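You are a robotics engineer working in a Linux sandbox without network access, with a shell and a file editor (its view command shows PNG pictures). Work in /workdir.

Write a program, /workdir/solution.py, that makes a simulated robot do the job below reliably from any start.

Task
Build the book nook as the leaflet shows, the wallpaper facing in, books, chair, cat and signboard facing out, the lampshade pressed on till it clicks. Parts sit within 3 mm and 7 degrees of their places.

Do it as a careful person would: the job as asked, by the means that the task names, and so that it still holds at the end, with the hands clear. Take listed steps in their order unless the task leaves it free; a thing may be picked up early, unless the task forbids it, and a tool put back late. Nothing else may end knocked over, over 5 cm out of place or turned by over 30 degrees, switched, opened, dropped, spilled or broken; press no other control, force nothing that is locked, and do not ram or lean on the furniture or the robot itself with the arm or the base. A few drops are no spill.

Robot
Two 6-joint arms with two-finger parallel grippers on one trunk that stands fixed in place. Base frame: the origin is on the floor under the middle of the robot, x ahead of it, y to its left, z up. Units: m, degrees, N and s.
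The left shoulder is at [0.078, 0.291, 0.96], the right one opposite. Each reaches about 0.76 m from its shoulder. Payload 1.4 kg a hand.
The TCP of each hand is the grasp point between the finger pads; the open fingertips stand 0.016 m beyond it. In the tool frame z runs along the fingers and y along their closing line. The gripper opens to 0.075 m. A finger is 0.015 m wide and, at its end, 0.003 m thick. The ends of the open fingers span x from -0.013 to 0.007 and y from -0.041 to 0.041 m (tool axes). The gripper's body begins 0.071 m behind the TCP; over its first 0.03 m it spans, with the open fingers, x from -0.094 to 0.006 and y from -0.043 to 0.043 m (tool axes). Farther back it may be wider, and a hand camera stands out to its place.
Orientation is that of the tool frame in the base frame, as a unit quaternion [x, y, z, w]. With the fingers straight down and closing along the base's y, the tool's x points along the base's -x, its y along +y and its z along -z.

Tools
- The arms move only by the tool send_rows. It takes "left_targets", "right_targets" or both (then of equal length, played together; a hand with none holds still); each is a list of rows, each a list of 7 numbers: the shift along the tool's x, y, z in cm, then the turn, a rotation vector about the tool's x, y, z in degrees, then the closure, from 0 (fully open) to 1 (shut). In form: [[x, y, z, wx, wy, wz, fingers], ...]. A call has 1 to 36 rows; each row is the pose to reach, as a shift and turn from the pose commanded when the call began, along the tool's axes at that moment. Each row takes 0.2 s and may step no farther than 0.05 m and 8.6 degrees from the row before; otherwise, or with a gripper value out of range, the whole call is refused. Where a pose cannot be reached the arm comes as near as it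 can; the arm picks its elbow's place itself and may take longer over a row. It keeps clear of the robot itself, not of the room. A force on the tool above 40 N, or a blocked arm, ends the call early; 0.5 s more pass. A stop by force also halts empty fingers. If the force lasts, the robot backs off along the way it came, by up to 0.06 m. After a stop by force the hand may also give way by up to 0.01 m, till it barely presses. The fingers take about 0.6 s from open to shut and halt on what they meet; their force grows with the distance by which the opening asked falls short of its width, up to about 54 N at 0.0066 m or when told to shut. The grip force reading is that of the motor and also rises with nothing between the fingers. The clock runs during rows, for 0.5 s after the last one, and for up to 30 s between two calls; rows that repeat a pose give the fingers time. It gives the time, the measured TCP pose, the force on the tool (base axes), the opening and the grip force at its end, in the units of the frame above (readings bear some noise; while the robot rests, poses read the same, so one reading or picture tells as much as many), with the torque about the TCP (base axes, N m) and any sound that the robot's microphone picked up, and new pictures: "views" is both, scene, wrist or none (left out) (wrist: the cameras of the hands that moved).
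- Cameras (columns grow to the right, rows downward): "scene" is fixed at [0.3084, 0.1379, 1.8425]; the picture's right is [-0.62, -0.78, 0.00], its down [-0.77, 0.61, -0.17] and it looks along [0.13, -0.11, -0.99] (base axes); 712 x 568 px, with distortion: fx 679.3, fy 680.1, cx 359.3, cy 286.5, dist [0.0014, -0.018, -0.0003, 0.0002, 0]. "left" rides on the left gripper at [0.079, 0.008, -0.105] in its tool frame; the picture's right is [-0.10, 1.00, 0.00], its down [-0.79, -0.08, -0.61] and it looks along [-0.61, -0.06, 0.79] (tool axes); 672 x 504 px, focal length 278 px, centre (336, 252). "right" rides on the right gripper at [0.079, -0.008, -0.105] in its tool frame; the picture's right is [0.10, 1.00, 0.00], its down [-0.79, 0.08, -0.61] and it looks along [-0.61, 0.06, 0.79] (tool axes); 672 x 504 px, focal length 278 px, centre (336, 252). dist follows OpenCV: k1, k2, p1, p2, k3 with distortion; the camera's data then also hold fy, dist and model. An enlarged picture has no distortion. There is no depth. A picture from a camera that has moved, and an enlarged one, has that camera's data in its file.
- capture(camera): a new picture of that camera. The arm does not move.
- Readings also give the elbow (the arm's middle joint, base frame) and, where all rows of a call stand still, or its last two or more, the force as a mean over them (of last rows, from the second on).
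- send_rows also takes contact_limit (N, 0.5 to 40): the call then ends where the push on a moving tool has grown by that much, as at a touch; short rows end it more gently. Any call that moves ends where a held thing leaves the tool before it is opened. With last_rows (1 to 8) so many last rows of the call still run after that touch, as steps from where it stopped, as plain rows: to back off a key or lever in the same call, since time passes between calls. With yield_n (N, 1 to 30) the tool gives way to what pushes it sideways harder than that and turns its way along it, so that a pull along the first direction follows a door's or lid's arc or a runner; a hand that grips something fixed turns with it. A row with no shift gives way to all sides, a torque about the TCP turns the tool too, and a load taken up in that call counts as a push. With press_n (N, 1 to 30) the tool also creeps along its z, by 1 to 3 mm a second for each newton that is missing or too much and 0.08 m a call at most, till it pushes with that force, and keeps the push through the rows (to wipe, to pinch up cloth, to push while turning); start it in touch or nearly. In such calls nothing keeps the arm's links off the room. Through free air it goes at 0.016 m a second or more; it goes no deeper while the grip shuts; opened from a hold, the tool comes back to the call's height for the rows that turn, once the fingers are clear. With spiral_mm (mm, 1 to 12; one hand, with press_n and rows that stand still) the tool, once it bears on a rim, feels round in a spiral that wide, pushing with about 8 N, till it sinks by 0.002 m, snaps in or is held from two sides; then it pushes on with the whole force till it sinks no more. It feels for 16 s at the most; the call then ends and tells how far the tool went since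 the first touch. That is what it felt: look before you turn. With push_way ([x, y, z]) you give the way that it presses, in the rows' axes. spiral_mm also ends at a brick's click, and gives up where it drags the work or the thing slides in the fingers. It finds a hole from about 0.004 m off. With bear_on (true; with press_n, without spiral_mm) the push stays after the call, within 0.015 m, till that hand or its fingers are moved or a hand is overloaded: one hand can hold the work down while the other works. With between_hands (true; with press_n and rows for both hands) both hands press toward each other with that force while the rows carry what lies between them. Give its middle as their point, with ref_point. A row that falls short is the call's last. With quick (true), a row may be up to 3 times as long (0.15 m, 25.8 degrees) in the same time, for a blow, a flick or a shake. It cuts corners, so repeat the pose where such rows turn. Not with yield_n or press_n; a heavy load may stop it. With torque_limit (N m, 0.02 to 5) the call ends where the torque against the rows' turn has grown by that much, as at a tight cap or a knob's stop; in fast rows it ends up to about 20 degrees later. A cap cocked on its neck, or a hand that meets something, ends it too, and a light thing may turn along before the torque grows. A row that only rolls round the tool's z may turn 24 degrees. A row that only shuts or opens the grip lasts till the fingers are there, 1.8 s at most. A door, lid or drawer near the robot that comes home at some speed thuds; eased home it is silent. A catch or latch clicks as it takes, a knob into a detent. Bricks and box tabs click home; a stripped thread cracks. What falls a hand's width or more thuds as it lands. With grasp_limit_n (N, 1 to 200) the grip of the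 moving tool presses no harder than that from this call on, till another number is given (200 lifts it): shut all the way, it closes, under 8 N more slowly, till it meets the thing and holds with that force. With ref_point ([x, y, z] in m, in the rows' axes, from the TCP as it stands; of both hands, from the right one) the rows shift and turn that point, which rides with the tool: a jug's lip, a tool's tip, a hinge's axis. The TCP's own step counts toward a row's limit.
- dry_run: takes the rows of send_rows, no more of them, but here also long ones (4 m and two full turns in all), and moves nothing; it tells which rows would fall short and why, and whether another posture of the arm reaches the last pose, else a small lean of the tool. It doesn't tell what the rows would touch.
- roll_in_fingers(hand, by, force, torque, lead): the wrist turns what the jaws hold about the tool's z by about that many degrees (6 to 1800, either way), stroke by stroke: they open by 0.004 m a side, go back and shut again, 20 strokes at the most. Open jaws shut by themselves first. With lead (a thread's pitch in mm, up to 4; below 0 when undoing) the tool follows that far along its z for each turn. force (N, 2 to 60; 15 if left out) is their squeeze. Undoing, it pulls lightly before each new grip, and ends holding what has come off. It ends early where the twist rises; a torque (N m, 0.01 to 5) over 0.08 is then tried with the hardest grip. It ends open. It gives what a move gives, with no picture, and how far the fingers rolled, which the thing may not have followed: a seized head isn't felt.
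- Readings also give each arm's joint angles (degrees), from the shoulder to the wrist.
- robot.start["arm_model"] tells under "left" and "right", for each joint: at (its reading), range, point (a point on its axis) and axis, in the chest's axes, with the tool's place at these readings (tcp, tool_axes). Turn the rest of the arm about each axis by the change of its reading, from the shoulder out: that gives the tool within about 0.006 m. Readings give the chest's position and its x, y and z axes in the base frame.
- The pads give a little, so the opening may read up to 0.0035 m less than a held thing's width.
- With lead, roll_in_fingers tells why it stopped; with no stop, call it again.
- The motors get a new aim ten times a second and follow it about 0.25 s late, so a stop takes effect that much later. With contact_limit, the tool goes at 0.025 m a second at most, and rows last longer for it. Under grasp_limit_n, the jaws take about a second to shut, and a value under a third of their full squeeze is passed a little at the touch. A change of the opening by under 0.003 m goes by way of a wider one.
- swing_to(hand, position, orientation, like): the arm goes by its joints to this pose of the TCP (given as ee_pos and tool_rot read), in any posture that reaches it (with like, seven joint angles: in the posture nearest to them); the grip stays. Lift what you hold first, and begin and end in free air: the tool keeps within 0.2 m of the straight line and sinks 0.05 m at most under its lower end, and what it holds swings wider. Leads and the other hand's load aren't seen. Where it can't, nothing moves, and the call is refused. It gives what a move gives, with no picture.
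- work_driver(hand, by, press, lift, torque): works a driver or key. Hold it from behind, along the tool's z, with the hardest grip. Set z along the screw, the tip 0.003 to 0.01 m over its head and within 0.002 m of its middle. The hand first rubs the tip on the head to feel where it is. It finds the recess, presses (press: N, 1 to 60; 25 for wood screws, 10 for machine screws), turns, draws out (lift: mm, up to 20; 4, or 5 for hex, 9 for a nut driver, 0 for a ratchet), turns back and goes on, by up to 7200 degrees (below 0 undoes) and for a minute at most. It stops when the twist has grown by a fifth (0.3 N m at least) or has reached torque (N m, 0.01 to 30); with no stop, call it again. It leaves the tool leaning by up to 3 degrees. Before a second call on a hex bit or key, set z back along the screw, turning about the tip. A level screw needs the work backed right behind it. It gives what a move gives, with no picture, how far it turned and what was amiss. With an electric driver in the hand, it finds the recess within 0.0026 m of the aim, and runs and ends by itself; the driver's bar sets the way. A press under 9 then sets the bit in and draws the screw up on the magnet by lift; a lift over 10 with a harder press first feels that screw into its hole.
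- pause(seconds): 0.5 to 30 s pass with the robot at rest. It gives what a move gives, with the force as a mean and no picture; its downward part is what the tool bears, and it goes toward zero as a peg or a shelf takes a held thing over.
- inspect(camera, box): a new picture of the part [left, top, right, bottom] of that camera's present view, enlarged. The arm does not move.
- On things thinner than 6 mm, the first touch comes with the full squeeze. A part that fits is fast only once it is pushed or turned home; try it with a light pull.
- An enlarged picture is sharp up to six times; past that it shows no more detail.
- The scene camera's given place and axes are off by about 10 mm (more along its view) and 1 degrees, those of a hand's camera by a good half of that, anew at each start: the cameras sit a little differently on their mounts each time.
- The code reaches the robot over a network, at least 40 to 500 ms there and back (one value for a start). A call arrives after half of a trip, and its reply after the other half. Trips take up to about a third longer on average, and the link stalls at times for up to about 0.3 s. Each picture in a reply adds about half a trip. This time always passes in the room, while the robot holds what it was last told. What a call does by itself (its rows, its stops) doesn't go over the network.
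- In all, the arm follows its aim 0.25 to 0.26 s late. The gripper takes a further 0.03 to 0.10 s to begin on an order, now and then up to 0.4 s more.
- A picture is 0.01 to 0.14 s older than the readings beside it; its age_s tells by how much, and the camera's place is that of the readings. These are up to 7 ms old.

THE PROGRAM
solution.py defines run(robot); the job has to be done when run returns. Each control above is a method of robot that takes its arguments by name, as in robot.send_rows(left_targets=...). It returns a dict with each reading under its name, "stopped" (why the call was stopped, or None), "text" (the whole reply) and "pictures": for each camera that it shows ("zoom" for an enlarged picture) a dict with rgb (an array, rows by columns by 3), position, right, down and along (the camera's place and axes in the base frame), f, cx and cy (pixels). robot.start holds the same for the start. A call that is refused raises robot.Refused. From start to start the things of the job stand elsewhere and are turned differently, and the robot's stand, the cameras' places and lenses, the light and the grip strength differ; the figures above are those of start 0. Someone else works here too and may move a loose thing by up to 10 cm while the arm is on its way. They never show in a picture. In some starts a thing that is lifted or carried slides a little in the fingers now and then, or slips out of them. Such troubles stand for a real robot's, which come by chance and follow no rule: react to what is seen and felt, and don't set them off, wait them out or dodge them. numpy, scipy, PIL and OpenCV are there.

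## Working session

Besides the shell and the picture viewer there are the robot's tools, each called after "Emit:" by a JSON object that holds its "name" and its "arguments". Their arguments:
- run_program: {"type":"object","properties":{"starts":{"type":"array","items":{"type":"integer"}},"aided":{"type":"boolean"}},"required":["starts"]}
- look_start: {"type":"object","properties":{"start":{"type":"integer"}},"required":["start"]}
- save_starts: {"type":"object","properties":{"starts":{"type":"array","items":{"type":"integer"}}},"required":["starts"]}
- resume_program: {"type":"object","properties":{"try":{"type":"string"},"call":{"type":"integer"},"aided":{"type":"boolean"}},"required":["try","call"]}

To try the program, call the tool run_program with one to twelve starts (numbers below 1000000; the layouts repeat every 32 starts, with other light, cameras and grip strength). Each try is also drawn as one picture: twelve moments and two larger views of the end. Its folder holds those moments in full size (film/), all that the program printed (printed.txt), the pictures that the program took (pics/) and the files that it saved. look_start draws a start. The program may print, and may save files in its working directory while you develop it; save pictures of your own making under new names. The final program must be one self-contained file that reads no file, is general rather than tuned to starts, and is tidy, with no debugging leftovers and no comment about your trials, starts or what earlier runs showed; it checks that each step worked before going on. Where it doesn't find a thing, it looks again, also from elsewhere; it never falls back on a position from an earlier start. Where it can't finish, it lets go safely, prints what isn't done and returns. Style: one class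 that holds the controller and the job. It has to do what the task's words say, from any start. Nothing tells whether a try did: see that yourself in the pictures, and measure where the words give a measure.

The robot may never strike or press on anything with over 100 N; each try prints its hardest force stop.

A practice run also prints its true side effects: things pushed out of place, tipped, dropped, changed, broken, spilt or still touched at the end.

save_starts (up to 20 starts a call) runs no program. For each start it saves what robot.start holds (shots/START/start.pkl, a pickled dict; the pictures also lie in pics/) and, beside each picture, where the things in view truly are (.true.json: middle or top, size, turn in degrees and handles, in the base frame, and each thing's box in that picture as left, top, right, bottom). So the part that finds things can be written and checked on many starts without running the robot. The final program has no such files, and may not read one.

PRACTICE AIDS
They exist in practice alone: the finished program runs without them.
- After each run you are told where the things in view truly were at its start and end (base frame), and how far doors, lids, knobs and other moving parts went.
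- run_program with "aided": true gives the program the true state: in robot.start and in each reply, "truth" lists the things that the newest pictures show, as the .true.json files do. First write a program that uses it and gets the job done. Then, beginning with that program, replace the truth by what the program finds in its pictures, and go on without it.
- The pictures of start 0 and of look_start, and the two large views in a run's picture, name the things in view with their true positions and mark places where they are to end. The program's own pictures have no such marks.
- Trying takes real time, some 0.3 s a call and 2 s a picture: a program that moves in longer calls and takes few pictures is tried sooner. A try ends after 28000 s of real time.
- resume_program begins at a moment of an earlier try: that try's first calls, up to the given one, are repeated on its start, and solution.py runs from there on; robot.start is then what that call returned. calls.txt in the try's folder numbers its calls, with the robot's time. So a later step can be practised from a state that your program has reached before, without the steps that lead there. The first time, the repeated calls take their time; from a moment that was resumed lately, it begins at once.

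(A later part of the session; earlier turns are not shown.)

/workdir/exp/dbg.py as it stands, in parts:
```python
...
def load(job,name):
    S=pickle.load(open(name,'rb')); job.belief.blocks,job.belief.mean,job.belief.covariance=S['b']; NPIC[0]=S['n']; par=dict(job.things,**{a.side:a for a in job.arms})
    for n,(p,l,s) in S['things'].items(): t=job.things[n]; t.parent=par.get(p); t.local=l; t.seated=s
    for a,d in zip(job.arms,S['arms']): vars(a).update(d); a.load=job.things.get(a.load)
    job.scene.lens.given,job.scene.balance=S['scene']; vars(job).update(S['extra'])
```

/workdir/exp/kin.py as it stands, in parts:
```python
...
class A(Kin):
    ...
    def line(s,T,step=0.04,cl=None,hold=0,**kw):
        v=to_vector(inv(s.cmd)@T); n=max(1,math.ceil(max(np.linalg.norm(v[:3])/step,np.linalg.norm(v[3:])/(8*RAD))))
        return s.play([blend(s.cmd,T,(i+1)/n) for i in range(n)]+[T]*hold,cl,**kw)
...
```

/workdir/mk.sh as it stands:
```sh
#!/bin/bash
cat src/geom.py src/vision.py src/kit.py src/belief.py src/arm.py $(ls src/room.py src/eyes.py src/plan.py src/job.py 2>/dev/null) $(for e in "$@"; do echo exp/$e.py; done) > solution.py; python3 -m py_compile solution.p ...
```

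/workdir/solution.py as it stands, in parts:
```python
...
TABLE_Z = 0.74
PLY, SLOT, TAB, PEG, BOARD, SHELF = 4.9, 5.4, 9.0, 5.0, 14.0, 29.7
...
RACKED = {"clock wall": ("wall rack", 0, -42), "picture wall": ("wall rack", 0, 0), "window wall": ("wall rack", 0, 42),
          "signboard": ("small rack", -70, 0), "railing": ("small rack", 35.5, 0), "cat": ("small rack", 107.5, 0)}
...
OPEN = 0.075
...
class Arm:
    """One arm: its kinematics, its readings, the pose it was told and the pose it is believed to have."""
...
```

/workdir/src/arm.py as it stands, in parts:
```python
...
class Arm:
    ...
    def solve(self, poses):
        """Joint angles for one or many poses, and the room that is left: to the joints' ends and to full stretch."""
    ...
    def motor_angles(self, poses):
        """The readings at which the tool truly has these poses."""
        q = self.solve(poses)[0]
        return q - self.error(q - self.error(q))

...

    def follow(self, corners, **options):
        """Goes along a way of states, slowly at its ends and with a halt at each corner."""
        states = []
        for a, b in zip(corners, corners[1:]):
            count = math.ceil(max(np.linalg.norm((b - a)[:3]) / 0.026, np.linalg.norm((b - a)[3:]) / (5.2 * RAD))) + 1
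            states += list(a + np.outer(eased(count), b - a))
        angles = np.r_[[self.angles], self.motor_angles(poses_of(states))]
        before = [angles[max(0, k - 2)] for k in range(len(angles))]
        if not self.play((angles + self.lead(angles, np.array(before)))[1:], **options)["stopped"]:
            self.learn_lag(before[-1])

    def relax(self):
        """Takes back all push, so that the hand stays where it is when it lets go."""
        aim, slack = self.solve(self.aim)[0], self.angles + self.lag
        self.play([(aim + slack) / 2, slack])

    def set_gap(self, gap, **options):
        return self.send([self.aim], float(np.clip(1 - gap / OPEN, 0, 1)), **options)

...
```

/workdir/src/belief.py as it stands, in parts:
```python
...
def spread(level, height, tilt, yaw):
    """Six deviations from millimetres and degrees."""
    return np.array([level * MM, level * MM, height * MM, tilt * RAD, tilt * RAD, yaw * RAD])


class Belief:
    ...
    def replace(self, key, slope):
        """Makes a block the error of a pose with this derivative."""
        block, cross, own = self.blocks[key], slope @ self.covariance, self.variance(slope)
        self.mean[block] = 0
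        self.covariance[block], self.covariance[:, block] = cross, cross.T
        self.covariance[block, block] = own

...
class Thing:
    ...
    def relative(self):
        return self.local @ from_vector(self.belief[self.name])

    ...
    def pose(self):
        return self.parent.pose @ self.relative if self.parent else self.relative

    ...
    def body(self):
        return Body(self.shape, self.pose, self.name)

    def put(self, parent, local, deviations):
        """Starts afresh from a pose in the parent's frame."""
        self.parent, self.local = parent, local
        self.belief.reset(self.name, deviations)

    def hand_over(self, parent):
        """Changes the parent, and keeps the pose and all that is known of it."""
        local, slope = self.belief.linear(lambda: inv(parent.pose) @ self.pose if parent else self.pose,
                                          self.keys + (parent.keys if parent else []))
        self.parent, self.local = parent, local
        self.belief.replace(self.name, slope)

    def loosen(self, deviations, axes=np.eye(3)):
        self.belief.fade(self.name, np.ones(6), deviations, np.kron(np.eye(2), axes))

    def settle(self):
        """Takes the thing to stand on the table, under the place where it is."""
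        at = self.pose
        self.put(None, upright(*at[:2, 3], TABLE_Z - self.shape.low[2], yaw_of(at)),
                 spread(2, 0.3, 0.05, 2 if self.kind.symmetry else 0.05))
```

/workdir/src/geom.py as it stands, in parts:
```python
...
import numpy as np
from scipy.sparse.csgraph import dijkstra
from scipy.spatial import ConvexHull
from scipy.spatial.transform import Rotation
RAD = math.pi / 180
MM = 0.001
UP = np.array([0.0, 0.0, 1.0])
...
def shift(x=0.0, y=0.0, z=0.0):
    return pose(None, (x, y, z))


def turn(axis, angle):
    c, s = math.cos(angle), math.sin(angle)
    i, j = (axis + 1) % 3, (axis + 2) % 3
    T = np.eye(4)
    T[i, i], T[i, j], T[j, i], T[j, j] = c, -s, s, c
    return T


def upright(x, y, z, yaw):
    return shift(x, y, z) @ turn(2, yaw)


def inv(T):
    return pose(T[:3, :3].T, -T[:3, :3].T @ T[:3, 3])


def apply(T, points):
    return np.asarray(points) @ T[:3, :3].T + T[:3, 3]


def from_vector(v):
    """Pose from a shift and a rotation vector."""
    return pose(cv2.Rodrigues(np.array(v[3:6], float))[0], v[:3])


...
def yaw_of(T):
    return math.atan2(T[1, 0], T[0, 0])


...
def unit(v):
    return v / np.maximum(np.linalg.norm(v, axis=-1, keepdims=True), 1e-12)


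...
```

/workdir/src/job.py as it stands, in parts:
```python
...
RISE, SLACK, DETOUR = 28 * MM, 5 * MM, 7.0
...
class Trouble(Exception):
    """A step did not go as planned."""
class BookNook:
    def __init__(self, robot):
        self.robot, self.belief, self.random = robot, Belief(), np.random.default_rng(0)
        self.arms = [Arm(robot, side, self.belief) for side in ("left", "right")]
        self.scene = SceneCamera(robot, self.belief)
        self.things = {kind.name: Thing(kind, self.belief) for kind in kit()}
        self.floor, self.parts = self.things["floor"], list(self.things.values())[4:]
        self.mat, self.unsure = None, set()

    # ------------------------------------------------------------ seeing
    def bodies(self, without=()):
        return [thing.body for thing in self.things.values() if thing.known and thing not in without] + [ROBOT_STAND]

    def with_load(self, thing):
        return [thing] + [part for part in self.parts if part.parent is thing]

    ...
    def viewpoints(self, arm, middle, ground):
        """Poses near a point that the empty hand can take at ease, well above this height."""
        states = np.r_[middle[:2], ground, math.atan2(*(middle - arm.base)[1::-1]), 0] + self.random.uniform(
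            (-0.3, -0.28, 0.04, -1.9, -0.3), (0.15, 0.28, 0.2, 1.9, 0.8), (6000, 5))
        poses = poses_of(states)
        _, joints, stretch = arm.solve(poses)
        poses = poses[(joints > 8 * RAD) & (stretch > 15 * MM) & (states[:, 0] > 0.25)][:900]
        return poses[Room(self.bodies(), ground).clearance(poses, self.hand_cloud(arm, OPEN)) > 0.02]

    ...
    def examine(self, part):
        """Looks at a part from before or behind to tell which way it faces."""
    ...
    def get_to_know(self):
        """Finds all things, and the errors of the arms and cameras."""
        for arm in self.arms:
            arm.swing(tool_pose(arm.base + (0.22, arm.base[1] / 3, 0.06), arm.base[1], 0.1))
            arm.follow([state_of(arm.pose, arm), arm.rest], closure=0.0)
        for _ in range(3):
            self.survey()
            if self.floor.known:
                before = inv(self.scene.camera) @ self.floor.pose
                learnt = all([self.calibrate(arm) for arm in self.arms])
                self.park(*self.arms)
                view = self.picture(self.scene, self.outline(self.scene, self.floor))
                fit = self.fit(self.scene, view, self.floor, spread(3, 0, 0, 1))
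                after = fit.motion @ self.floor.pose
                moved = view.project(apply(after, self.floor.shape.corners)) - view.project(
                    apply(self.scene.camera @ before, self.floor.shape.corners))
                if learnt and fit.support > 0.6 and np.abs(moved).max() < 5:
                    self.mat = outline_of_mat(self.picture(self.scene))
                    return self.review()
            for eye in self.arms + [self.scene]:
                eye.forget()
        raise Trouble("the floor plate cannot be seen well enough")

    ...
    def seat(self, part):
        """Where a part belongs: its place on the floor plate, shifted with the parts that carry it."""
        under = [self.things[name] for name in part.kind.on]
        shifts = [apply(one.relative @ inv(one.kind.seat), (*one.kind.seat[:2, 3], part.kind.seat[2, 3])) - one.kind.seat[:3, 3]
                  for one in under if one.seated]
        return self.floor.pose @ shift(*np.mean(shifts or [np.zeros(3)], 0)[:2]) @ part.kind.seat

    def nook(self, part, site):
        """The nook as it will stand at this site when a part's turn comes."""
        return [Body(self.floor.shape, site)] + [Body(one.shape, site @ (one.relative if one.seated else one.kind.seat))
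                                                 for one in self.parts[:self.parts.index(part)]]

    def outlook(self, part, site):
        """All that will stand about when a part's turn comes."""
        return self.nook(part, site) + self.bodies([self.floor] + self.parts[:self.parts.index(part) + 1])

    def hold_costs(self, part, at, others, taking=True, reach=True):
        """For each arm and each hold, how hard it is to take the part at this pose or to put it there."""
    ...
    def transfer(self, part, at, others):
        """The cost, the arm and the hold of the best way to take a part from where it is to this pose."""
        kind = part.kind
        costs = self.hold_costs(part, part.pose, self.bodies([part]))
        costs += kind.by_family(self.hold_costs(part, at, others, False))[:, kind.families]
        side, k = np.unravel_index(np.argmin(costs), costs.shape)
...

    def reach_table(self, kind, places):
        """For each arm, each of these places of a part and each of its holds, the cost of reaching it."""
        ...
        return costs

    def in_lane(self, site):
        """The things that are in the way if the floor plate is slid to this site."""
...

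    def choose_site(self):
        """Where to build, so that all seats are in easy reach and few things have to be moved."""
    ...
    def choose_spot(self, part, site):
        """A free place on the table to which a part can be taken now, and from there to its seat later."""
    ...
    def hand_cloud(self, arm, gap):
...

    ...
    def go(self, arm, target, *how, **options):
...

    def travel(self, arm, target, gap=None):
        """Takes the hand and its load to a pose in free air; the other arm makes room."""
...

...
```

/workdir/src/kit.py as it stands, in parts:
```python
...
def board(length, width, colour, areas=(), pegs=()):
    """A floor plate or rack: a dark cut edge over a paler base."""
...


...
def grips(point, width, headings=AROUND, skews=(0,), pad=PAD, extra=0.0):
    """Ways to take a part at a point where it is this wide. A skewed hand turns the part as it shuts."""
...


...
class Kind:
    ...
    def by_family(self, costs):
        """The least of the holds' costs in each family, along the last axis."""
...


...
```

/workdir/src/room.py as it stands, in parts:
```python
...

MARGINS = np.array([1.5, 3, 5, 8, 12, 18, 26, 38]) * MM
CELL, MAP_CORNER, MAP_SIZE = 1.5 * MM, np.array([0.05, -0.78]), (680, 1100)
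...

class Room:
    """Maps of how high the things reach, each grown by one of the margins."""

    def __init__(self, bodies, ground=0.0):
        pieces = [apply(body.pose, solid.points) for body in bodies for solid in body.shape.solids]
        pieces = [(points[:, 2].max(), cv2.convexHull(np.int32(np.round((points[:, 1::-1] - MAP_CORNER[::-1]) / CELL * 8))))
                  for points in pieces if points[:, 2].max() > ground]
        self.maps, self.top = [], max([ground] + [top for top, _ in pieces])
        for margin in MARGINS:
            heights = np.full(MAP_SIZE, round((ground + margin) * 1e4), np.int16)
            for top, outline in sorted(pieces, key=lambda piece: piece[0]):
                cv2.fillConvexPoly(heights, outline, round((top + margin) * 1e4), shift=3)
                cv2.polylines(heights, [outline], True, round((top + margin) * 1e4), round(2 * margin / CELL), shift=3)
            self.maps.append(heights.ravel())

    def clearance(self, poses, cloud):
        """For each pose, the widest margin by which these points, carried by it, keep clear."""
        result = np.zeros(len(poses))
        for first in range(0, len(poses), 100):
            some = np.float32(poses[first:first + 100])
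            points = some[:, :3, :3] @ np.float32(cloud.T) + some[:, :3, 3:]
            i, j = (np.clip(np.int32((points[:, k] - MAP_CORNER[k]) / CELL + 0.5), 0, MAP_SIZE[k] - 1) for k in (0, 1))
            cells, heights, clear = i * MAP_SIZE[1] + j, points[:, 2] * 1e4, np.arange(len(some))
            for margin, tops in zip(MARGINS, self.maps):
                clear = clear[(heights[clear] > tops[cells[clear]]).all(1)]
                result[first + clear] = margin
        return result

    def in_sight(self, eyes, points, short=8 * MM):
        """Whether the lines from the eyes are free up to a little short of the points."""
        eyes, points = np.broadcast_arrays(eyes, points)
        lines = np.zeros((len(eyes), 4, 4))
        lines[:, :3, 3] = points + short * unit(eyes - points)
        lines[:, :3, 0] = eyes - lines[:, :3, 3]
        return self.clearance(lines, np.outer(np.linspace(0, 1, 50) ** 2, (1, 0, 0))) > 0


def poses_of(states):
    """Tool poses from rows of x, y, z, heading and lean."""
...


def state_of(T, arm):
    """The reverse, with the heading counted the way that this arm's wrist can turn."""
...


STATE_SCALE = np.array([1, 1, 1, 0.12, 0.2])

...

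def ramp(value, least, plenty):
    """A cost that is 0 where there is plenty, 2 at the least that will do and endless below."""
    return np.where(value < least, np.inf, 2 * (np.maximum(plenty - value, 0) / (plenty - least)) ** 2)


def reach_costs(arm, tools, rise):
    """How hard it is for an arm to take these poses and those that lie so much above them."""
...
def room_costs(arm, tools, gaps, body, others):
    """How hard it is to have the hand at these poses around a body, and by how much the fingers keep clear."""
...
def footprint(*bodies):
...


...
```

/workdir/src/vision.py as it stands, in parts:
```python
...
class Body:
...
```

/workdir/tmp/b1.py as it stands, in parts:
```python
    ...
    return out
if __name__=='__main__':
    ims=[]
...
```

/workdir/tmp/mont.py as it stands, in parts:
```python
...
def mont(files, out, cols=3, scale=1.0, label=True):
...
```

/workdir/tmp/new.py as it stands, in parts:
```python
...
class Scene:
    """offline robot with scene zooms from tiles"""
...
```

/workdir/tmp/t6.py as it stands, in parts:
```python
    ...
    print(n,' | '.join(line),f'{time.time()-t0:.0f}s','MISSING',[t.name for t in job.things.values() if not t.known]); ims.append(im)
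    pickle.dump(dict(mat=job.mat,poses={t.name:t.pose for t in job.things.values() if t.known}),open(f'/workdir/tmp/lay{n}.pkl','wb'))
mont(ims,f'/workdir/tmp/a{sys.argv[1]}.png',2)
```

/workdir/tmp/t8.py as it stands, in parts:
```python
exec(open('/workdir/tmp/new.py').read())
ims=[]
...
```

```bash
cd /workdir && cat >> src/job.py <<'E'

    # ------------------------------------------------------------ handling

    def sight(self, arm, thing):
        """Finds a thing anew from close by, before it is taken."""
        view = self.picture(arm, self.outline(arm, thing), 40)
        if thing.parent:
            self.see(arm, view, thing.parent, spread(10, 0, 0, 4))
        if not self.see(arm, view, thing, spread(5, 0, 0, 4 * bool(thing.kind.symmetry))):
            raise Trouble(f"the {thing.name} is not where it was")

    def look(self, arm, part):
        """Finds the part in the hand, the floor plate and what the part is to stand on, all in one view."""
        view = self.picture(arm, self.outline(arm, part), 90)
        if not self.see(arm, view, self.floor, spread(4, 0, 0, 2), spread(20, 0, 0, 6)):
            raise Trouble("the floor plate is not where it was")
        for name in part.kind.on:
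            self.see(arm, view, self.things[name])
        part.loosen(spread(0.1, 0.1, 0.2, 0.1 * bool(part.kind.symmetry)))
        self.see(arm, view, part, spread(2.5, 2.5, 6, 3 * bool(part.kind.symmetry)))

    def rise(self, arm, thing):
        """How far the hand must go up from where it holds a thing for the fingers to clear it."""
        return max(apply(thing.pose, thing.shape.corners)[:, 2].max() - apply(arm, FINGER_END)[:, 2].min(), 0) + 13 * MM

    def take(self, arm, thing, k):
        """Grips a thing with one of its holds."""
        kind, grip, hold = thing.kind, thing.kind.grips[k], thing.kind.holds[k]
        planned, narrow = thing.pose @ hold, min(kind.spans[k] + 2 * SLACK, OPEN)
        free = room_costs(arm, planned[None], np.array([narrow]), thing.body, self.bodies([thing]))[1][0]
        self.travel(arm, shift(z=self.rise(planned, thing)) @ planned, min(narrow + np.clip(free - 4 * MM, 0, 8 * MM), OPEN))
        self.sight(arm, thing)
        if math.dist(planned[:3, 3], (thing.pose @ hold)[:3, 3]) > 8 * MM:
            raise Trouble(f"the {thing.name} has moved")
        self.go(arm, thing.pose @ hold)
        self.see(arm, self.picture(arm, self.outline(arm, thing), 40), thing)
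        if math.dist(arm.pose[:3, 3], (thing.pose @ hold)[:3, 3]) > 2 * MM:
            self.go(arm, thing.pose @ hold)
        if thing is self.floor:
            self.go(arm, thing.pose @ hold, force=-2 * UP)
        arm.set_gap(0)
        if not max(grip.width - 5 * MM, 1.5 * MM) < arm.gap < grip.width + 4 * MM:
            arm.set_gap(narrow)
            self.go(arm, shift(z=self.rise(arm.pose, thing)) @ arm.pose)
            raise Trouble(f"the fingers missed the {thing.name}")
        arm.load, arm.held_gap, thing.seated = thing, arm.gap, False
        thing.hand_over(arm)
        closing = turn(2, grip.heading * RAD)[:3, 1]
        closing, point = thing.relative[:3, :3] @ closing, apply(thing.relative, grip.point)
        square = from_vector(np.r_[0, 0, 0, math.asin(np.linalg.norm(np.cross(closing, (0, 1, 0)))) * unit(np.cross(closing, (0, 1, 0)))])
        thing.local = shift(point[0], 0, point[2]) @ square @ shift(*-point) @ thing.local
        thing.loosen(np.array([0.4 + abs(grip.skew) / 12, 0.8, 0.4, 15, 20, 15]) * MM, thing.relative[:3, :3].T)

    def lift(self, arm, part):
        self.go(arm, shift(z=24 * MM) @ arm.pose)
        self.see(arm, self.picture(arm, self.outline(arm, part), 20), part, spread(2.5, 2.5, 6, 3 * bool(part.kind.symmetry)))

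    def best_turn(self, arm, part, at):
        """Of the turns of the held part that look the same, the one that is easiest to put at this pose."""
        tools = at @ part.kind.turns @ inv(part.relative)
        gaps = np.full(len(tools), round(arm.gap + 2 * SLACK - MM, 3))
        room = room_costs(arm, tools, gaps, Body(part.shape, at), self.bodies([part]))[0]
        return part.kind.turns[np.argmin(np.minimum(room, 20) + reach_costs(arm, tools, RISE))]

    def let_go(self, arm, parent):
        """Opens the hand without a jolt and takes it up and clear."""
        thing, arm.load = arm.load, None
        arm.relax()
        thing.hand_over(parent)
        arm.set_gap(arm.gap + 2 * SLACK)
        self.go(arm, shift(z=self.rise(arm.pose, thing)) @ arm.pose)

    def set_down(self, arm, spot):
        """Stands the held part on the table."""
        part = arm.load
        tool = spot @ self.best_turn(arm, part, spot) @ inv(part.relative)
        self.travel(arm, shift(z=20 * MM) @ tool)
        self.go(arm, tool, 0.008, force=-1.5 * UP)
        self.let_go(arm, None)
        part.settle()
        self.sight(arm, part)

    def stow(self, part, spot):
        cost, arm, k = self.transfer(part, spot, self.bodies([part]))
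        if cost == np.inf:
            raise Trouble(f"the {part.name} is out of reach")
        self.take(arm, part, k)
        self.lift(arm, part)
        self.set_down(arm, spot)

    def slide(self, board, handle, goal):
        """Slides the floor plate or a rack over the table, holding it by a handle that stands on it."""
        there = goal @ inv(board.pose) @ handle.pose
        costs = self.hold_costs(handle, handle.pose, self.bodies([handle]))
        costs += [reach_costs(arm, there @ handle.kind.holds, RISE) for arm in self.arms]
        side, k = np.unravel_index(np.argmin(costs), costs.shape)
        if costs[side, k] == np.inf:
            raise Trouble(f"the {board.name} is out of reach")
        arm, place = self.arms[side], handle.relative
        self.take(arm, handle, k)
        board.hand_over(arm)
        for _ in range(3):
            self.go(arm, goal @ inv(board.relative), 0.008)
            board.loosen(spread(3, 1, 1.5, 2))
            if not self.see(arm, self.picture(arm, self.outline(arm, board)), board, spread(20, 0, 0, 8)):
                break
            if math.dist(board.pose[:2, 3], goal[:2, 3]) < 6 * MM:
                break
        board.hand_over(None)
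        self.let_go(arm, None if handle is board else board)
        board.settle()
        if handle is not board:
            handle.put(board, place, spread(0.4, 0.2, 1, 0.3))
        self.sight(arm, board)

    # ------------------------------------------------------------ mounting

    def line_up(self, arm, part, place, within):
        """Brings the held part to a pose just above its seat, coming down anew until it is close enough."""
        for attempt in range(3):
            if attempt:
                self.go(arm, shift(z=12 * MM) @ place() @ inv(part.relative))
            self.go(arm, place() @ inv(part.relative), 0.007)
            self.look(arm, part)
            if math.dist(part.pose[:2, 3], place()[:2, 3]) < within:
                return

    def press(self, arm, part, place, force):
        self.go(arm, place @ inv(part.relative), 0.004, force=-force * UP, point=part.relative[:3, 3])
        self.floor.loosen(spread(0.4, 0, 0, 0.2))

    def height(self, part):
        return apply(inv(self.seat(part)), part.pose[:3, 3])[2]

    def onto_pegs(self, arm, part, seat):
        self.line_up(arm, part, lambda: seat() @ shift(z=PEG * MM + 3 * MM), 1.3 * MM)
        self.press(arm, part, seat(), 3)
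        self.look(arm, part)
        return self.height(part) < 2 * MM

    def mount(self, arm, part):
        """Sets the held part into its seat, lets go of it and checks that it stays there."""
        turned = self.best_turn(arm, part, self.seat(part))
        over = shift(z=part.kind.depth + 16 * MM)
        self.travel(arm, over @ self.seat(part) @ turned @ inv(part.relative))
        self.look(arm, part)
        for offset in (0, 1.5, -1.5, 0, 3, -3):
            aside = shift(*offset * MM * unit(arm.pose[:3, 0] * (1, 1, 0)))
            if (self.onto_pegs if part.kind.depth < 5 * MM else self.into_slots)(arm, part, lambda: aside @ self.seat(part) @ turned):
                break
            self.go(arm, shift(z=12 * MM) @ arm.pose)
        else:
            raise Trouble(f"the {part.name} does not go into its seat")
        self.let_go(arm, self.floor)
        part.put(self.floor, inv(self.floor.pose) @ self.seat(part), spread(0.5, 0.15, 0.5, 0.8 * bool(part.kind.symmetry) + 0.05))
        view = self.picture(arm, self.outline(arm, part), 90)
        self.see(arm, view, self.floor, spread(4, 0, 0, 2))
        if not self.see(arm, view, part, spread(3, 3, 5, 5 * bool(part.kind.symmetry)), enough=0.5):
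            raise Trouble(f"the {part.name} is not seen in its seat")
        part.seated = True

    # ------------------------------------------------------------ the order of work

    def prepare(self):
        """One step toward having the floor plate in easy reach and all parts where they can be had later."""
        if self.site is None:
            self.site = self.choose_site()
        if math.dist(self.site[:2, 3], self.floor.pose[:2, 3]) > 12 * MM:
            options = [(*self.choose_spot(thing, self.site), thing) for thing in self.in_lane(self.site)]
            if not options:
                return self.slide(self.floor, self.floor, self.site)
            cost, spot, part = min(options, key=lambda option: option[0])
            if cost == np.inf:
                raise Trouble("there is no room for the floor plate")
            return self.stow(part, spot)
        for part in self.parts:
            if not part.parent and self.hold_costs(part, part.pose, self.outlook(part, self.floor.pose)).min() > DETOUR:
                if self.hold_costs(part, part.pose, self.bodies([part])).min() < DETOUR:
                    return self.stow(part, self.choose_spot(part, self.floor.pose)[1])
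        self.ready = True

    def bring_near(self, part):
        """Shifts a rack a little, so that a part in it comes within reach."""
        rack = part.parent
        home, others = self.homes.setdefault(rack.name, rack.pose), self.bodies(self.with_load(rack))
        goals = np.array([shift(x * MM, y * MM) @ home @ turn(2, angle * RAD) for x in range(-36, 37, 12)
                          for y in range(-36, 37, 12) for angle in range(-24, 25, 6) if math.hypot(x, y) < 41])
        goals = goals[Room(others).clearance(goals, rack.kind.cloud) > 4 * MM]
        costs = 20 * np.linalg.norm(goals[:, :3, 3] - rack.pose[:3, 3], axis=1)
        plates, handles = self.with_load(rack)[1:], []
        for plate in plates:
            table = self.reach_table(plate.kind, goals @ plate.relative) + plate.kind.costs / 2
            puts = plate.kind.by_family(self.hold_costs(plate, self.seat(plate), self.nook(plate, self.floor.pose), False))
            costs += (plate.kind.by_family(table) + puts[:, None]).min((0, 2))
            handles.append((table + self.hold_costs(plate, plate.pose, self.bodies([plate]))[:, None]).min((0, 2)))
        costs += np.min(handles, 0)
        k = np.argmin(costs)
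        if costs[k] == np.inf:
            raise Trouble(f"the {part.name} is out of reach")
        self.slide(rack, plates[np.argmin(np.array(handles)[:, k])], goals[k])

    def step(self):
        """Does the next thing that has to be done."""
        if self.unsure:
            return self.examine(self.things[min(self.unsure)])
        if not self.ready:
            return self.prepare()
        part = next(part for part in self.parts if not part.seated)
        cost, arm, k = self.transfer(part, self.seat(part), self.bodies([part]))
        if cost > DETOUR and part.name in RACKED and (cost == np.inf or part.parent.name not in self.homes):
            return self.bring_near(part)
        if cost > DETOUR + 2 and not part.parent:
            detour, spot = self.choose_spot(part, self.floor.pose)
            if detour + 3 < cost:
                return self.stow(part, spot)
        if cost == np.inf:
            raise Trouble(f"the {part.name} is out of reach")
        self.take(arm, part, k)
        self.lift(arm, part)
        self.mount(arm, part)
E
python3 - <<'E'
s=open('/workdir/src/job.py').read()
s=s.replace('''        self.mat, self.unsure = None, set()
''','''        self.mat, self.unsure, self.site, self.ready, self.homes = None, set(), None, False, {}
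''')
s=s.replace('''    def rise(self, arm, thing):
        """How far the hand must go up from where it holds a thing for the fingers to clear it."""
        return max(apply(thing.pose, thing.shape.corners)[:, 2].max() - apply(arm, FINGER_END)''','''    def rise(self, tool, thing):
        """How far the hand must go up from a pose in which it holds a thing for the fingers to clear it."""
        return max(apply(thing.pose, thing.shape.corners)[:, 2].max() - apply(tool, FINGER_END)''')
open('/workdir/src/job.py','w').write(s)
E
cat > tmp/dry.py <<'E'
# kinematic dry run of the plan with perfect sight
exec(open('/workdir/tmp/new.py').read())
class Kin:
    def __init__(s,n):
        s.start=Scene.__new__(Scene); s.start=pickle.load(open(f'/workdir/shots/{n%32 if n%32<12 else 0}/start.pkl','rb')); s.t=0
class KArm(Arm):
    def note(self,r):
        if not hasattr(self,'reply'): _note(self,r); self.friction*=0
    def send(self,aims,closure=None,**o):
        self.closure=self.closure if closure is None else closure
        self.aim=aims[-1]; self.angles=self.solve(self.aim)[0]; self.reply={'stopped':None}; self.robot.t+=.2*len(aims)+.7
        self.gap=max(OPEN*(1-self.closure),getattr(self,'width',0)); return self.reply
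    def bend(self,*a): return np.zeros(6)
    def learn_lag(self,*a): pass
_note=Arm.note; Arm=KArm
class Dry(BookNook):
    def picture(s,*a,**k): s.pics+=1
    def outline(s,*a): pass
    def see(s,*a,**k): return True
    def into_slots(s,*a): return s.onto_pegs(*a)
    def take(s,arm,thing,k):
        arm.width=0; g=thing.kind.grips[k]; old=arm.set_gap
        def sg(gap,**o): arm.width=g.width; return old(gap)
        arm.set_gap=sg; q,j,st=arm.solve(thing.pose@thing.kind.holds[k]); c=s.hold_costs(thing,thing.pose,s.bodies([thing]))[s.arms.index(arm),k]
        s.line.append(f'{thing.name[:8]} {arm.side[0]} l{LEANS[k%len(LEANS)]:.0f} c{c:.1f}'); super().take(arm,thing,k); del arm.set_gap
    def mount(s,arm,part):
        at=s.seat(part); tool=at@s.best_turn(arm,part,at)@inv(part.relative)
        s.line[-1]+=f'+{reach_costs(arm,tool[None],RISE)[0]:.1f}+{room_costs(arm,tool[None],np.array([arm.gap+.008]),Body(part.shape,at),s.bodies([part]))[0][0]:.1f}'; super().mount(arm,part)
    def set_down(s,arm,spot): s.line[-1]+=f' STOW{spot[:2,3]}'; super().set_down(arm,spot)
    def slide(s,b,h,goal): a=b.pose; super().slide(b,h,goal); s.line[-1]+=f' SLIDE{a[:2,3]}{yaw_of(a)/RAD:.0f}>{goal[:2,3]}{yaw_of(goal)/RAD:.0f}'
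def layout(n):
    L=pickle.load(open(f'/workdir/tmp/lay{n}.pkl','rb')); return L
def dry(n,L):
    job=Dry(Kin(n)); job.pics=0; job.line=[]; job.mat=L['mat']; t0=time.time()
    for name,T in L['poses'].items():
        if name in RACKED: r,x,y=RACKED[name]; job.things[name].put(job.things[r],shift(x*MM,y*MM),spread(1,1,1,1))
        else: job.things[name].put(None,upright(*T[:2,3],TABLE_Z-job.things[name].shape.low[2],yaw_of(T)),spread(1,1,1,1))
    for arm in job.arms: arm.send([poses_of(arm.rest)])
    try:
        for _ in range(60):
            if all(p.seated for p in job.parts): break
            job.step()
        r='ok'
    except Trouble as e: r='FAIL '+str(e)
    return job,f'{n} {r} sim {job.robot.t:.0f}s pics {job.pics} cpu {time.time()-t0:.0f}s'
if __name__=='__main__':
    for n in map(int,sys.argv[1:]):
        job,r=dry(n,layout(n)); print(r,'\n   ',' | '.join(job.line),flush=True)
E
export OMP_NUM_THREADS=1; python3 tmp/dry.py 32 33 34 35 & python3 tmp/dry.py 38 40 41 43 > tmp/o.txt 2>&1; wait; cat tmp/o.txt
```

```text
32 FAIL there is no free way for the left hand sim 50s pics 11 cpu 47s 
    front be l l8 c0.2 STOW[0.46 0.55] | floor l l15 c0.2 SLIDE[0.56 0.1 ]-88>[0.5 0.1]-88 | teapot l l38 c1.5 STOW[0.52 0.46]
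33 FAIL there is no free way for the left hand sim 31s pics 7 cpu 36s 
    front be l l8 c0.2 STOW[0.37 0.16] | back bea l l15 c0.2 STOW[0.58 0.4 ]
34 FAIL the window wall is out of reach sim 389s pics 107 cpu 49s 
    front be l l8 c0.2 STOW[0.4  0.34] | back bea l l8 c0.2 STOW[0.46 0.55] | floor l l15 c0.3 SLIDE[0.57 0.11]-90>[0.44 0.04]-90 | red shel l l30 c0.5+0.3+0.0 | green sh r l47 c1.2+0.3+0.0 | blue she r l38 c0.5+0.4+0.0 | pot plan r l30 c0.5+0.1+0.1 | lamp sta r l15 c0.0+0.0+0.0 | lampshad r l15 c0.0+0.1+0.0 | armchair r l50 c5.0+0.3+1.2 | footstoo r l-8 c0.3+0.3+1.1 | table le r l43 c0.9+0.1+0.2 | table di r l50 c4.3+0.1+0.1 | teapot r l30 c0.4 STOW[ 0.58 -0.11] | teapot r l30 c0.4+0.0+1.2 | railing l l8 c0.3+0.1+0.0 | cat l l8 c0.3+0.2+0.1
35 FAIL there is no free way for the left hand sim 43s pics 7 cpu 43s 
    teapot r l43 c2.1 STOW[ 0.37 -0.23] | back bea l l8 c0.2 STOW[0.49 0.49]
38 FAIL there is no free way for the left hand sim 434s pics 114 cpu 74s 
    front be l l15 c0.2 STOW[ 0.4  -0.08] | back bea l l15 c0.3 STOW[0.43 0.67] | floor l l15 c0.3 SLIDE[0.56 0.15]-100>[0.44 0.17]-112 | red shel r l38 c0.9 STOW[0.55 0.07] | red shel l l22 c0.6+0.4+0.0 | green sh l l50 c1.4+0.5+0.0 | blue she l l30 c1.2+0.9+0.0 | pot plan l l47 c1.3+0.1+1.1 | lamp sta l l15 c0.0+0.0+0.0 | lampshad r l30 c0.3+0.0+0.1 | armchair l l47 c1.3+0.0+2.0 | footstoo l l22 c0.1+0.1+1.2 | table le l l43 c0.8+0.1+0.2 | table di l l38 c0.6+0.0+0.2 | teapot l l30 c0.4+0.2+1.2 | railing l l8 c0.3+0.3+0.0 | cat l l8 c0.3+0.2+0.1 | clock wa l l15 c0.3 SLIDE[0.56 0.42]-64>[0.55 0.39]-58 | window w l l-22 c4.4+0.8+0.9
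40 FAIL there is no free way for the left hand sim 15s pics 3 cpu 27s 
    front be l l8 c1.3 STOW[0.46 0.58]
41 FAIL the green shelf is out of reach sim 40s pics 11 cpu 16s 
    floor l l15 c0.3 SLIDE[0.52 0.06]-88>[0.5  0.02]-88 | red shel l l22 c1.5+0.1+0.0
43 FAIL there is no free way for the left hand sim 37s pics 7 cpu 40s 
    front be l l8 c1.3 STOW[0.46 0.55] | back bea l l22 c0.5 STOW[0.58 0.49]
```

```bash
cd /workdir && cat > tmp/d2.py <<'E'
__name__='x'; exec(open('/workdir/tmp/dry.py').read())
_fw=find_way
def find_way(arm,room,cloud,a,b):
    t=time.time(); w=_fw(arm,room,cloud,a,b)
    if w is None or time.time()-t>1.5:
        q,j,s=arm.solve(poses_of([a,b])); print('  way',None if w is None else len(w),f'{time.time()-t:.1f}s',arm.side,arm.load and arm.load.name,a,b,room.clearance(poses_of([a,b]),cloud)*1e3,j/RAD,s*1e3,q[1]/RAD)
    return w
for n in map(int,sys.argv[1:]): print(dry(n,layout(n))[1])
E
export OMP_NUM_THREADS=1; python3 tmp/d2.py 32 33 38 & python3 tmp/d2.py 35 40 43 > tmp/o.txt 2>&1; wait; cat tmp/o.txt
```

```text
  way 4 4.5s left front beam [ 0.45  0.11  0.78 -1.58  0.13] [ 0.46  0.55  0.78 -0.    0.13] [18. 18.] [41.82 37.18] [91.21 52.43] [30.83 56.86 65.87 50.82  3.84 30.61]
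  way 3 7.6s left None [ 0.46  0.55  0.78 -0.    0.13] [ 0.54  0.1   0.79 -0.36  0.26] [18. 12.] [37.13 38.37] [52.39 30.54] [-22.39  62.    53.39  49.63  -0.52  -1.95]
  way None 18.1s left teapot [ 0.66  0.09  0.78 -0.16  0.65] [ 0.52  0.47  0.78 -1.05  0.65] [18. 18.] [36.61 30.57] [12.09 56.76] [27.96 57.19 68.02 53.22 37.47 87.43]
32 FAIL there is no free way for the left hand sim 50s pics 11 cpu 42s
  way None 14.0s left back beam [ 0.46 -0.04  0.78 -1.55  0.26] [ 0.58  0.4   0.78 -0.    0.26] [18. 18.] [32.79 38.01] [26.51 26.32] [10.99 64.76 50.52 49.99  2.83 10.62]
33 FAIL there is no free way for the left hand sim 31s pics 7 cpu 22s
  way 3 1.7s left back beam [ 0.39  0.15  0.78 -1.61  0.26] [0.43 0.67 0.78 0.52 0.26] [18. 18.] [50.45 39.69] [174.8   32.16] [45.14 62.75 54.43 48.31  3.88 14.65]
  way 3 3.2s left None [0.43 0.67 0.78 0.52 0.26] [ 0.54  0.16  0.79 -0.57  0.26] [18. 12.] [39.64 42.59] [32.12 47.78] [-15.9   56.75  63.46  45.41   4.31  16.33]
  way 3 2.9s left armchair [ 0.51 -0.14  0.79 -0.27  0.82] [ 0.44  0.15  0.8  -0.39  0.82] [18.  5.] [51.84 37.27] [ 34.29 273.53] [-21.63  22.18 137.73 -26.91   0.38   0.36]
  way 3 7.3s left None [ 0.51  0.37  0.91 -1.01  0.26] [ 0.6   0.39  0.91  2.13 -0.39] [18. 12.] [17.57  7.74] [44.78  5.93] [  20.27   63.76   31.14   80.26   22.   -102.74]
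  way None 15.6s left window wall [ 0.6   0.39  0.9   2.13 -0.39] [ 0.49  0.13  0.9   1.18 -0.39] [12.  0.] [10.34  9.84] [ 8.41 33.37] [ -9.31  51.9   55.2   78.16  21.91 -76.14]
38 FAIL there is no free way for the left hand sim 434s pics 114 cpu 60s
  way None 18.2s left back beam [ 0.34  0.08  0.78 -1.58  0.13] [0.49 0.49 0.78 0.52 0.13] [12. 18.] [53.64 38.26] [160.05  52.66] [24.08 56.82 65.98 49.74 -0.77 -5.87]
35 FAIL there is no free way for the left hand sim 43s pics 7 cpu 47s
  way None 14.5s left front beam [ 0.46  0.13  0.78 -1.57  0.13] [ 0.46  0.58  0.78 -0.    0.13] [12. 18.] [41.68 32.67] [92.16 36.28] [33.76 61.43 56.99 55.33  4.16 33.53]
40 FAIL there is no free way for the left hand sim 15s pics 3 cpu 22s
  way 4 2.4s left front beam [ 0.48  0.11  0.78 -1.55  0.13] [ 0.46  0.55  0.78 -0.    0.13] [12. 18.] [35.5  37.18] [60.05 52.43] [30.83 56.86 65.87 50.82  3.84 30.61]
  way None 21.9s left back beam [ 0.43  0.11  0.78 -1.67  0.39] [0.58 0.49 0.78 0.52 0.39] [18. 18.] [48.02 48.81] [131.73  35.18] [19.53 62.33 56.32 39.19 -3.99 -9.69]
43 FAIL there is no free way for the left hand sim 37s pics 7 cpu 32s
```

```bash
cd /workdir && python3 - <<'E'
s=open('src/room.py').read()
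a=s.index("class Room:"); b=s.index("    def in_sight")
s=s[:a]+'''class Room:
    """Maps of how high the things reach, each grown by one of the margins."""

    def __init__(self, bodies, ground=0.0):
        pieces = [apply(body.pose, solid.points) for body in bodies for solid in body.shape.solids]
        pieces = [(points[:, 2].max(), cv2.convexHull(np.int32(np.round((points[:, 1::-1] - MAP_CORNER[::-1]) / CELL * 8))))
                  for points in pieces if points[:, 2].max() > ground]
        self.maps = np.empty((len(MARGINS), *MAP_SIZE), np.int16)
        for heights, margin in zip(self.maps, MARGINS):
            heights[:] = round((ground + margin) * 1e4)
            for top, outline in sorted(pieces, key=lambda piece: piece[0]):
                cv2.fillConvexPoly(heights, outline, round((top + margin) * 1e4), shift=3)
                cv2.polylines(heights, [outline], True, round((top + margin) * 1e4), round(2 * margin / CELL), shift=3)

    def lift(self, poses, cloud, levels):
        """By how much each pose must rise for these points, carried by it, to keep the margin of this number."""
        result, levels = np.zeros(len(poses)), np.broadcast_to(levels, len(poses)).astype(np.int32)
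        for first in range(0, len(poses), 60):
            some = slice(first, first + 60)
            rows = np.float32(poses[some, :3].transpose(1, 0, 2))
            x, y, z = rows.reshape(-1, 4).dot(np.float32(np.c_[cloud, np.ones(len(cloud))].T)).reshape(3, -1, len(cloud))
            i, j = (np.clip((v - corner) / CELL + 0.5, 0, size - 1).astype(np.int32)
                    for v, corner, size in zip((x, y), MAP_CORNER.tolist(), MAP_SIZE))
            tops = self.maps.ravel()[(levels[some, None] * MAP_SIZE[0] + i) * MAP_SIZE[1] + j]
            result[some] = (tops * np.float32(1e-4) - z).max(1)
        return result

    def clearance(self, poses, cloud):
        """For each pose, the widest margin by which these points keep clear."""
        kept = np.zeros(len(poses), int)
        for step in (4, 2, 1):
            kept += step * (self.lift(poses, cloud, kept + step - 1) < 0)
        return np.r_[0, MARGINS][kept]

'''+s[b:]
s=s.replace("MARGINS = np.array([1.5, 3, 5, 8, 12, 18, 26, 38]) * MM","MARGINS = np.array([1.5, 3, 5, 8, 12, 19, 30]) * MM")
s=s.replace("return self.clearance(lines, np.outer(np.linspace(0, 1, 50) ** 2, (1, 0, 0))) > 0","return self.lift(lines, np.outer(np.linspace(0, 1, 50) ** 2, (1, 0, 0)), 0) < 0")
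a=s.index("STATE_SCALE ="); b=s.index("def ramp(")
s=s[:a]+'''LEVEL_SCALE = np.array([1, 1, 0, 0.12, 0.2])


def arch(along, heights):
    """The lowest bow that stays above these heights."""
    points = np.r_[np.c_[along, heights], [(along[0], -1), (along[-1], -1)]]
    top = np.sort([k for k in ConvexHull(points).vertices if k < len(along)])
    return np.interp(along, along[top], heights[top])


def find_way(arm, room, cloud, start, goal):
    """States of the tool, one for each row, on a way that keeps well clear of all things; None if there is none."""
    ends, random = np.array([start, goal]), np.random.default_rng(0)
    own = room.clearance(poses_of(ends), cloud)
    _, own_joints, own_stretch = arm.solve(poses_of(ends))

    def length(a, b):
        return np.linalg.norm((b - a) * LEVEL_SCALE, axis=-1)

    def reachable(states):
        _, joints, stretch = arm.solve(poses_of(states))
        return (joints > min(3 * RAD, own_joints.min() - 0.5 * RAD)) & (stretch > min(4 * MM, own_stretch.min() - MM))

    def raised(states, margin):
        wanted = np.minimum(margin, (own + 0.5 * length(states[:, None], ends)).min(1))
        levels = np.maximum(np.searchsorted(MARGINS, wanted + 1e-6) - 1, 0)
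        return states + np.outer(np.maximum(room.lift(poses_of(states), cloud, levels), 0), (0, 0, 1, 0, 0))

    def course(corners, margin):
        states = np.concatenate([np.linspace(a, b, int(length(a, b) / (0.8 * margin)) + 2)[1:] for a, b in zip(corners, corners[1:])])
        states = raised(np.r_[[corners[0]], states], margin)
        along = np.cumsum(np.r_[0, length(states[:-1], states[1:]) + 1e-6])
        states[:, 2] = arch(along, states[:, 2])
        return states if reachable(states).all() else None

    steps = [(far * math.cos(end[3] + a), far * math.sin(end[3] + a), 0, 0, 0) + end for end in ends
             for a in np.arange(8) * math.pi / 4 for far in (0.05, 0.11, 0.18)]
    between = start + random.random((150, 1)) * (goal - start)
    between[:, :2] += (arm.base[:2] - between[:, :2]) * random.uniform(0, 0.55, (150, 1))
    between += random.normal(size=(150, 5)) * (0.04, 0.04, 0, 0.3, 0.25)
    for margin in MARGINS[:1:-1]:
        legs = [course(ends, margin)]
        if legs[0] is None:
            nodes = raised(np.r_[steps, between], margin)
            nodes = nodes[reachable(nodes)]
            nodes = nodes[np.argsort(length(start, nodes) + length(nodes, goal))]
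            legs = join(nodes, ends, lambda a, b: course([a, b], margin), length)
        if legs:
            return paced(np.concatenate([[start], *legs, [goal]]), margin)
    return None


def join(nodes, ends, course, length):
    """Legs from one end to the other by way of one node, or else of two."""
    firsts, lasts = [], []
    for node in nodes:
        first, last = course(ends[0], node), course(node, ends[1])
        if first is not None and last is not None:
            return [first, last]
        firsts += [] if first is None else [first]
        lasts += [] if last is None else [last]
    pairs = sorted(itertools.product(firsts, lasts),
                   key=lambda pair: sum(length(*leg) for leg in itertools.pairwise((ends[0], pair[0][-1], pair[1][0], ends[1]))))
    for first, last in pairs[:250]:
        middle = course(first[-1], last[0])
        if middle is not None:
            return [first, middle, last]
    return None


def paced(states, margin):
    """One state for each row: slow at the ends, at sharp corners and where there is little room."""
    steps = np.diff(states, axis=0) * (1, 1, 1, 0.27, 0.27)
    keep = np.linalg.norm(steps, axis=1) > 1e-5
    states, steps = states[np.r_[True, keep]], steps[keep]
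    along = np.cumsum(np.r_[0, np.linalg.norm(steps, axis=1)])
    straight = np.r_[-1, (unit(steps[1:]) * unit(steps[:-1])).sum(1), -1][:len(along)]
    limits, rows = np.interp(straight, (0, 1), (5 * MM, 12 * MM + 0.8 * margin)), [0.0]
    while rows[-1] < along[-1]:
        rows.append(rows[-1] + min(np.sqrt(limits ** 2 + 9 * MM * np.abs(along - rows[-1])).min(), 12 * MM + 0.8 * margin))
    rows = np.array(rows[1:] or [1.0]) * along[-1] / max(rows[-1], 1e-9)
    return np.stack([np.interp(rows, along, column) for column in states.T], -1)


'''+s[b:]
open('src/room.py','w').write(s)
s=open('src/arm.py').read()
a=s.index("    def follow("); b=s.index("        angles = np.r_[[self.angles], self.motor_angles(poses_of(states))]")
s=s[:a]+'''    def follow(self, states, **options):
        """Goes through free air along these states, one in each row."""
'''+s[b:]
open('src/arm.py','w').write(s)
s=open('src/geom.py').read()
s=s.replace("from scipy.sparse.csgraph import dijkstra\n","")
open('src/geom.py','w').write(s)
s=open('src/job.py').read()
s=s.replace("arm.follow([state_of(arm.pose, arm), arm.rest], closure=0.0)","arm.follow(paced(np.array([state_of(arm.pose, arm), arm.rest]), MARGINS[-1]), closure=0.0)")
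s=s.replace("over = shift(z=part.kind.depth + 16 * MM)\n        self.travel(arm, over @ self.seat(part) @ turned @ inv(part.relative))","over = shift(0, 13 * MM * part.name.endswith(\"wall\"), part.kind.depth + 15 * MM)\n        self.travel(arm, self.seat(part) @ over @ turned @ inv(part.relative))")
s=s.replace("self.hand_cloud(arm, OPEN)) > 0.02]","self.hand_cloud(arm, OPEN)) > 0.025]")
open('src/job.py','w').write(s)
E
python3 --version; export OMP_NUM_THREADS=1; python3 tmp/d2.py 32 33 34 38 & python3 tmp/d2.py 35 40 41 43 > tmp/o.txt 2>&1; wait; cat tmp/o.txt
```

```text
Python 3.13.15
  way 47 2.4s left picture wall [ 0.54  0.29  0.9  -1.37  0.26] [0.49 0.18 0.9  0.04 0.26] [12. 12.] [12.94 33.16] [28.7  69.37] [-15.2   36.95  73.87  54.84  -4.45 -16.88]
32 ok sim 590s pics 153 cpu 31s
33 FAIL the window wall is out of reach sim 409s pics 111 cpu 24s
34 FAIL the window wall is out of reach sim 383s pics 107 cpu 23s
  way None 3.9s left window wall [ 0.6   0.39  0.9   2.13 -0.39] [ 0.5   0.12  0.9   1.18 -0.39] [12. 12.] [10.34  6.4 ] [ 8.41 21.75] [ -9.65  56.38  47.15  81.6   21.94 -76.5 ]
38 FAIL there is no free way for the left hand sim 428s pics 114 cpu 27s
  way 41 2.5s left window wall [0.51 0.32 0.9  1.77 0.26] [0.47 0.03 0.9  0.02 0.26] [12. 12.] [11.25 23.12] [43.93 31.91] [-33.26  48.34  54.27  64.88  -8.35 -33.22]
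35 ok sim 539s pics 141 cpu 39s
  way 38 1.9s left picture wall [ 0.53  0.35  0.9  -1.23  0.26] [0.46 0.23 0.9  0.15 0.26] [12. 12.] [14.34 38.3 ] [ 32.97 105.24] [ -9.71  27.77  88.26  49.7   -4.69 -17.84]
40 ok sim 673s pics 169 cpu 44s
41 FAIL the green shelf is out of reach sim 40s pics 11 cpu 8s
43 FAIL the red shelf is out of reach sim 82s pics 12 cpu 13s
```

```bash
cd /workdir && cat > tmp/top.py <<'E'
def top(job,title='',extra=()):
    im=np.full((430,760,3),255,np.uint8); P=lambda p:np.int32(np.c_[(0.82-p[:,1])*520,(0.85-p[:,0])*520])
    cv2.polylines(im,[P(job.mat)],True,(0,160,0))
    for t in job.things.values():
        if t.known:
            cv2.polylines(im,[P(footprint(t.body))],True,(0,0,0) if t.name not in RACKED else (0,0,255))
            if not t.parent: cv2.putText(im,t.name[:6],tuple(P(t.pose[None,:2,3])[0].tolist()),0,.35,(255,0,0))
    for b in extra: cv2.polylines(im,[P(footprint(b))],True,(255,0,255))
    for a in job.arms:
        c=tuple(P(a.base[None])[0].tolist()); cv2.circle(im,c,4,(0,0,0),-1); cv2.circle(im,c,260,(200,200,200)); cv2.circle(im,c,int(.68*520),(200,200,200))
    cv2.putText(im,title,(5,420),0,.5,(0,0,0)); return im
E
cat > tmp/d3.py <<'E'
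__name__='x'; exec(open('/workdir/tmp/dry.py').read()); exec(open('/workdir/tmp/top.py').read())
Dry.step=lambda s:None; ims=[]
for n in (32,33,34,35,38,40,41,43):
    job,_=dry(n,layout(n)); ims.append(top(job,str(n)))
    for r in ('wall rack','small rack'): T=job.things[r].pose; print(n,r,T[:2,3]*1e3,round(yaw_of(T)/RAD),end=' ')
    w=job.things['window wall'].pose; print('normal',round(1e3*(w[:3,3]-job.arms[0].base)@w[:3,1]),'along',round(1e3*(w[:3,3]-job.arms[0].base)@w[:3,0]))
mont(ims,'/workdir/tmp/a.png',2)
E
python3 tmp/d3.py
```

```text
32 wall rack [573.56 295.78] -102 32 small rack [423.93 364.8 ] -85 normal 545 along -105
33 wall rack [607.98 222.82] -92 33 small rack [455.67 220.06] -79 normal 592 along 62
34 wall rack [632.73 316.46] -71 34 small rack [499.62 390.77] -92 normal 590 along 168
35 wall rack [470.13 320.32] -79 35 small rack [324.71 309.91] 88 normal 448 along 60
38 wall rack [560.57 421.48] -64 38 small rack [421.03 448.08] -87 normal 545 along 111
40 wall rack [543.57 378.84] -89 40 small rack [416.44 388.17] 88 normal 527 along -66
41 wall rack [501.88 263.12] -89 41 small rack [397.39 329.69] -90 normal 483 along 46
43 wall rack [567.85 294.6 ] -94 43 small rack [420.79 366.05] -88 normal 549 along -34
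```

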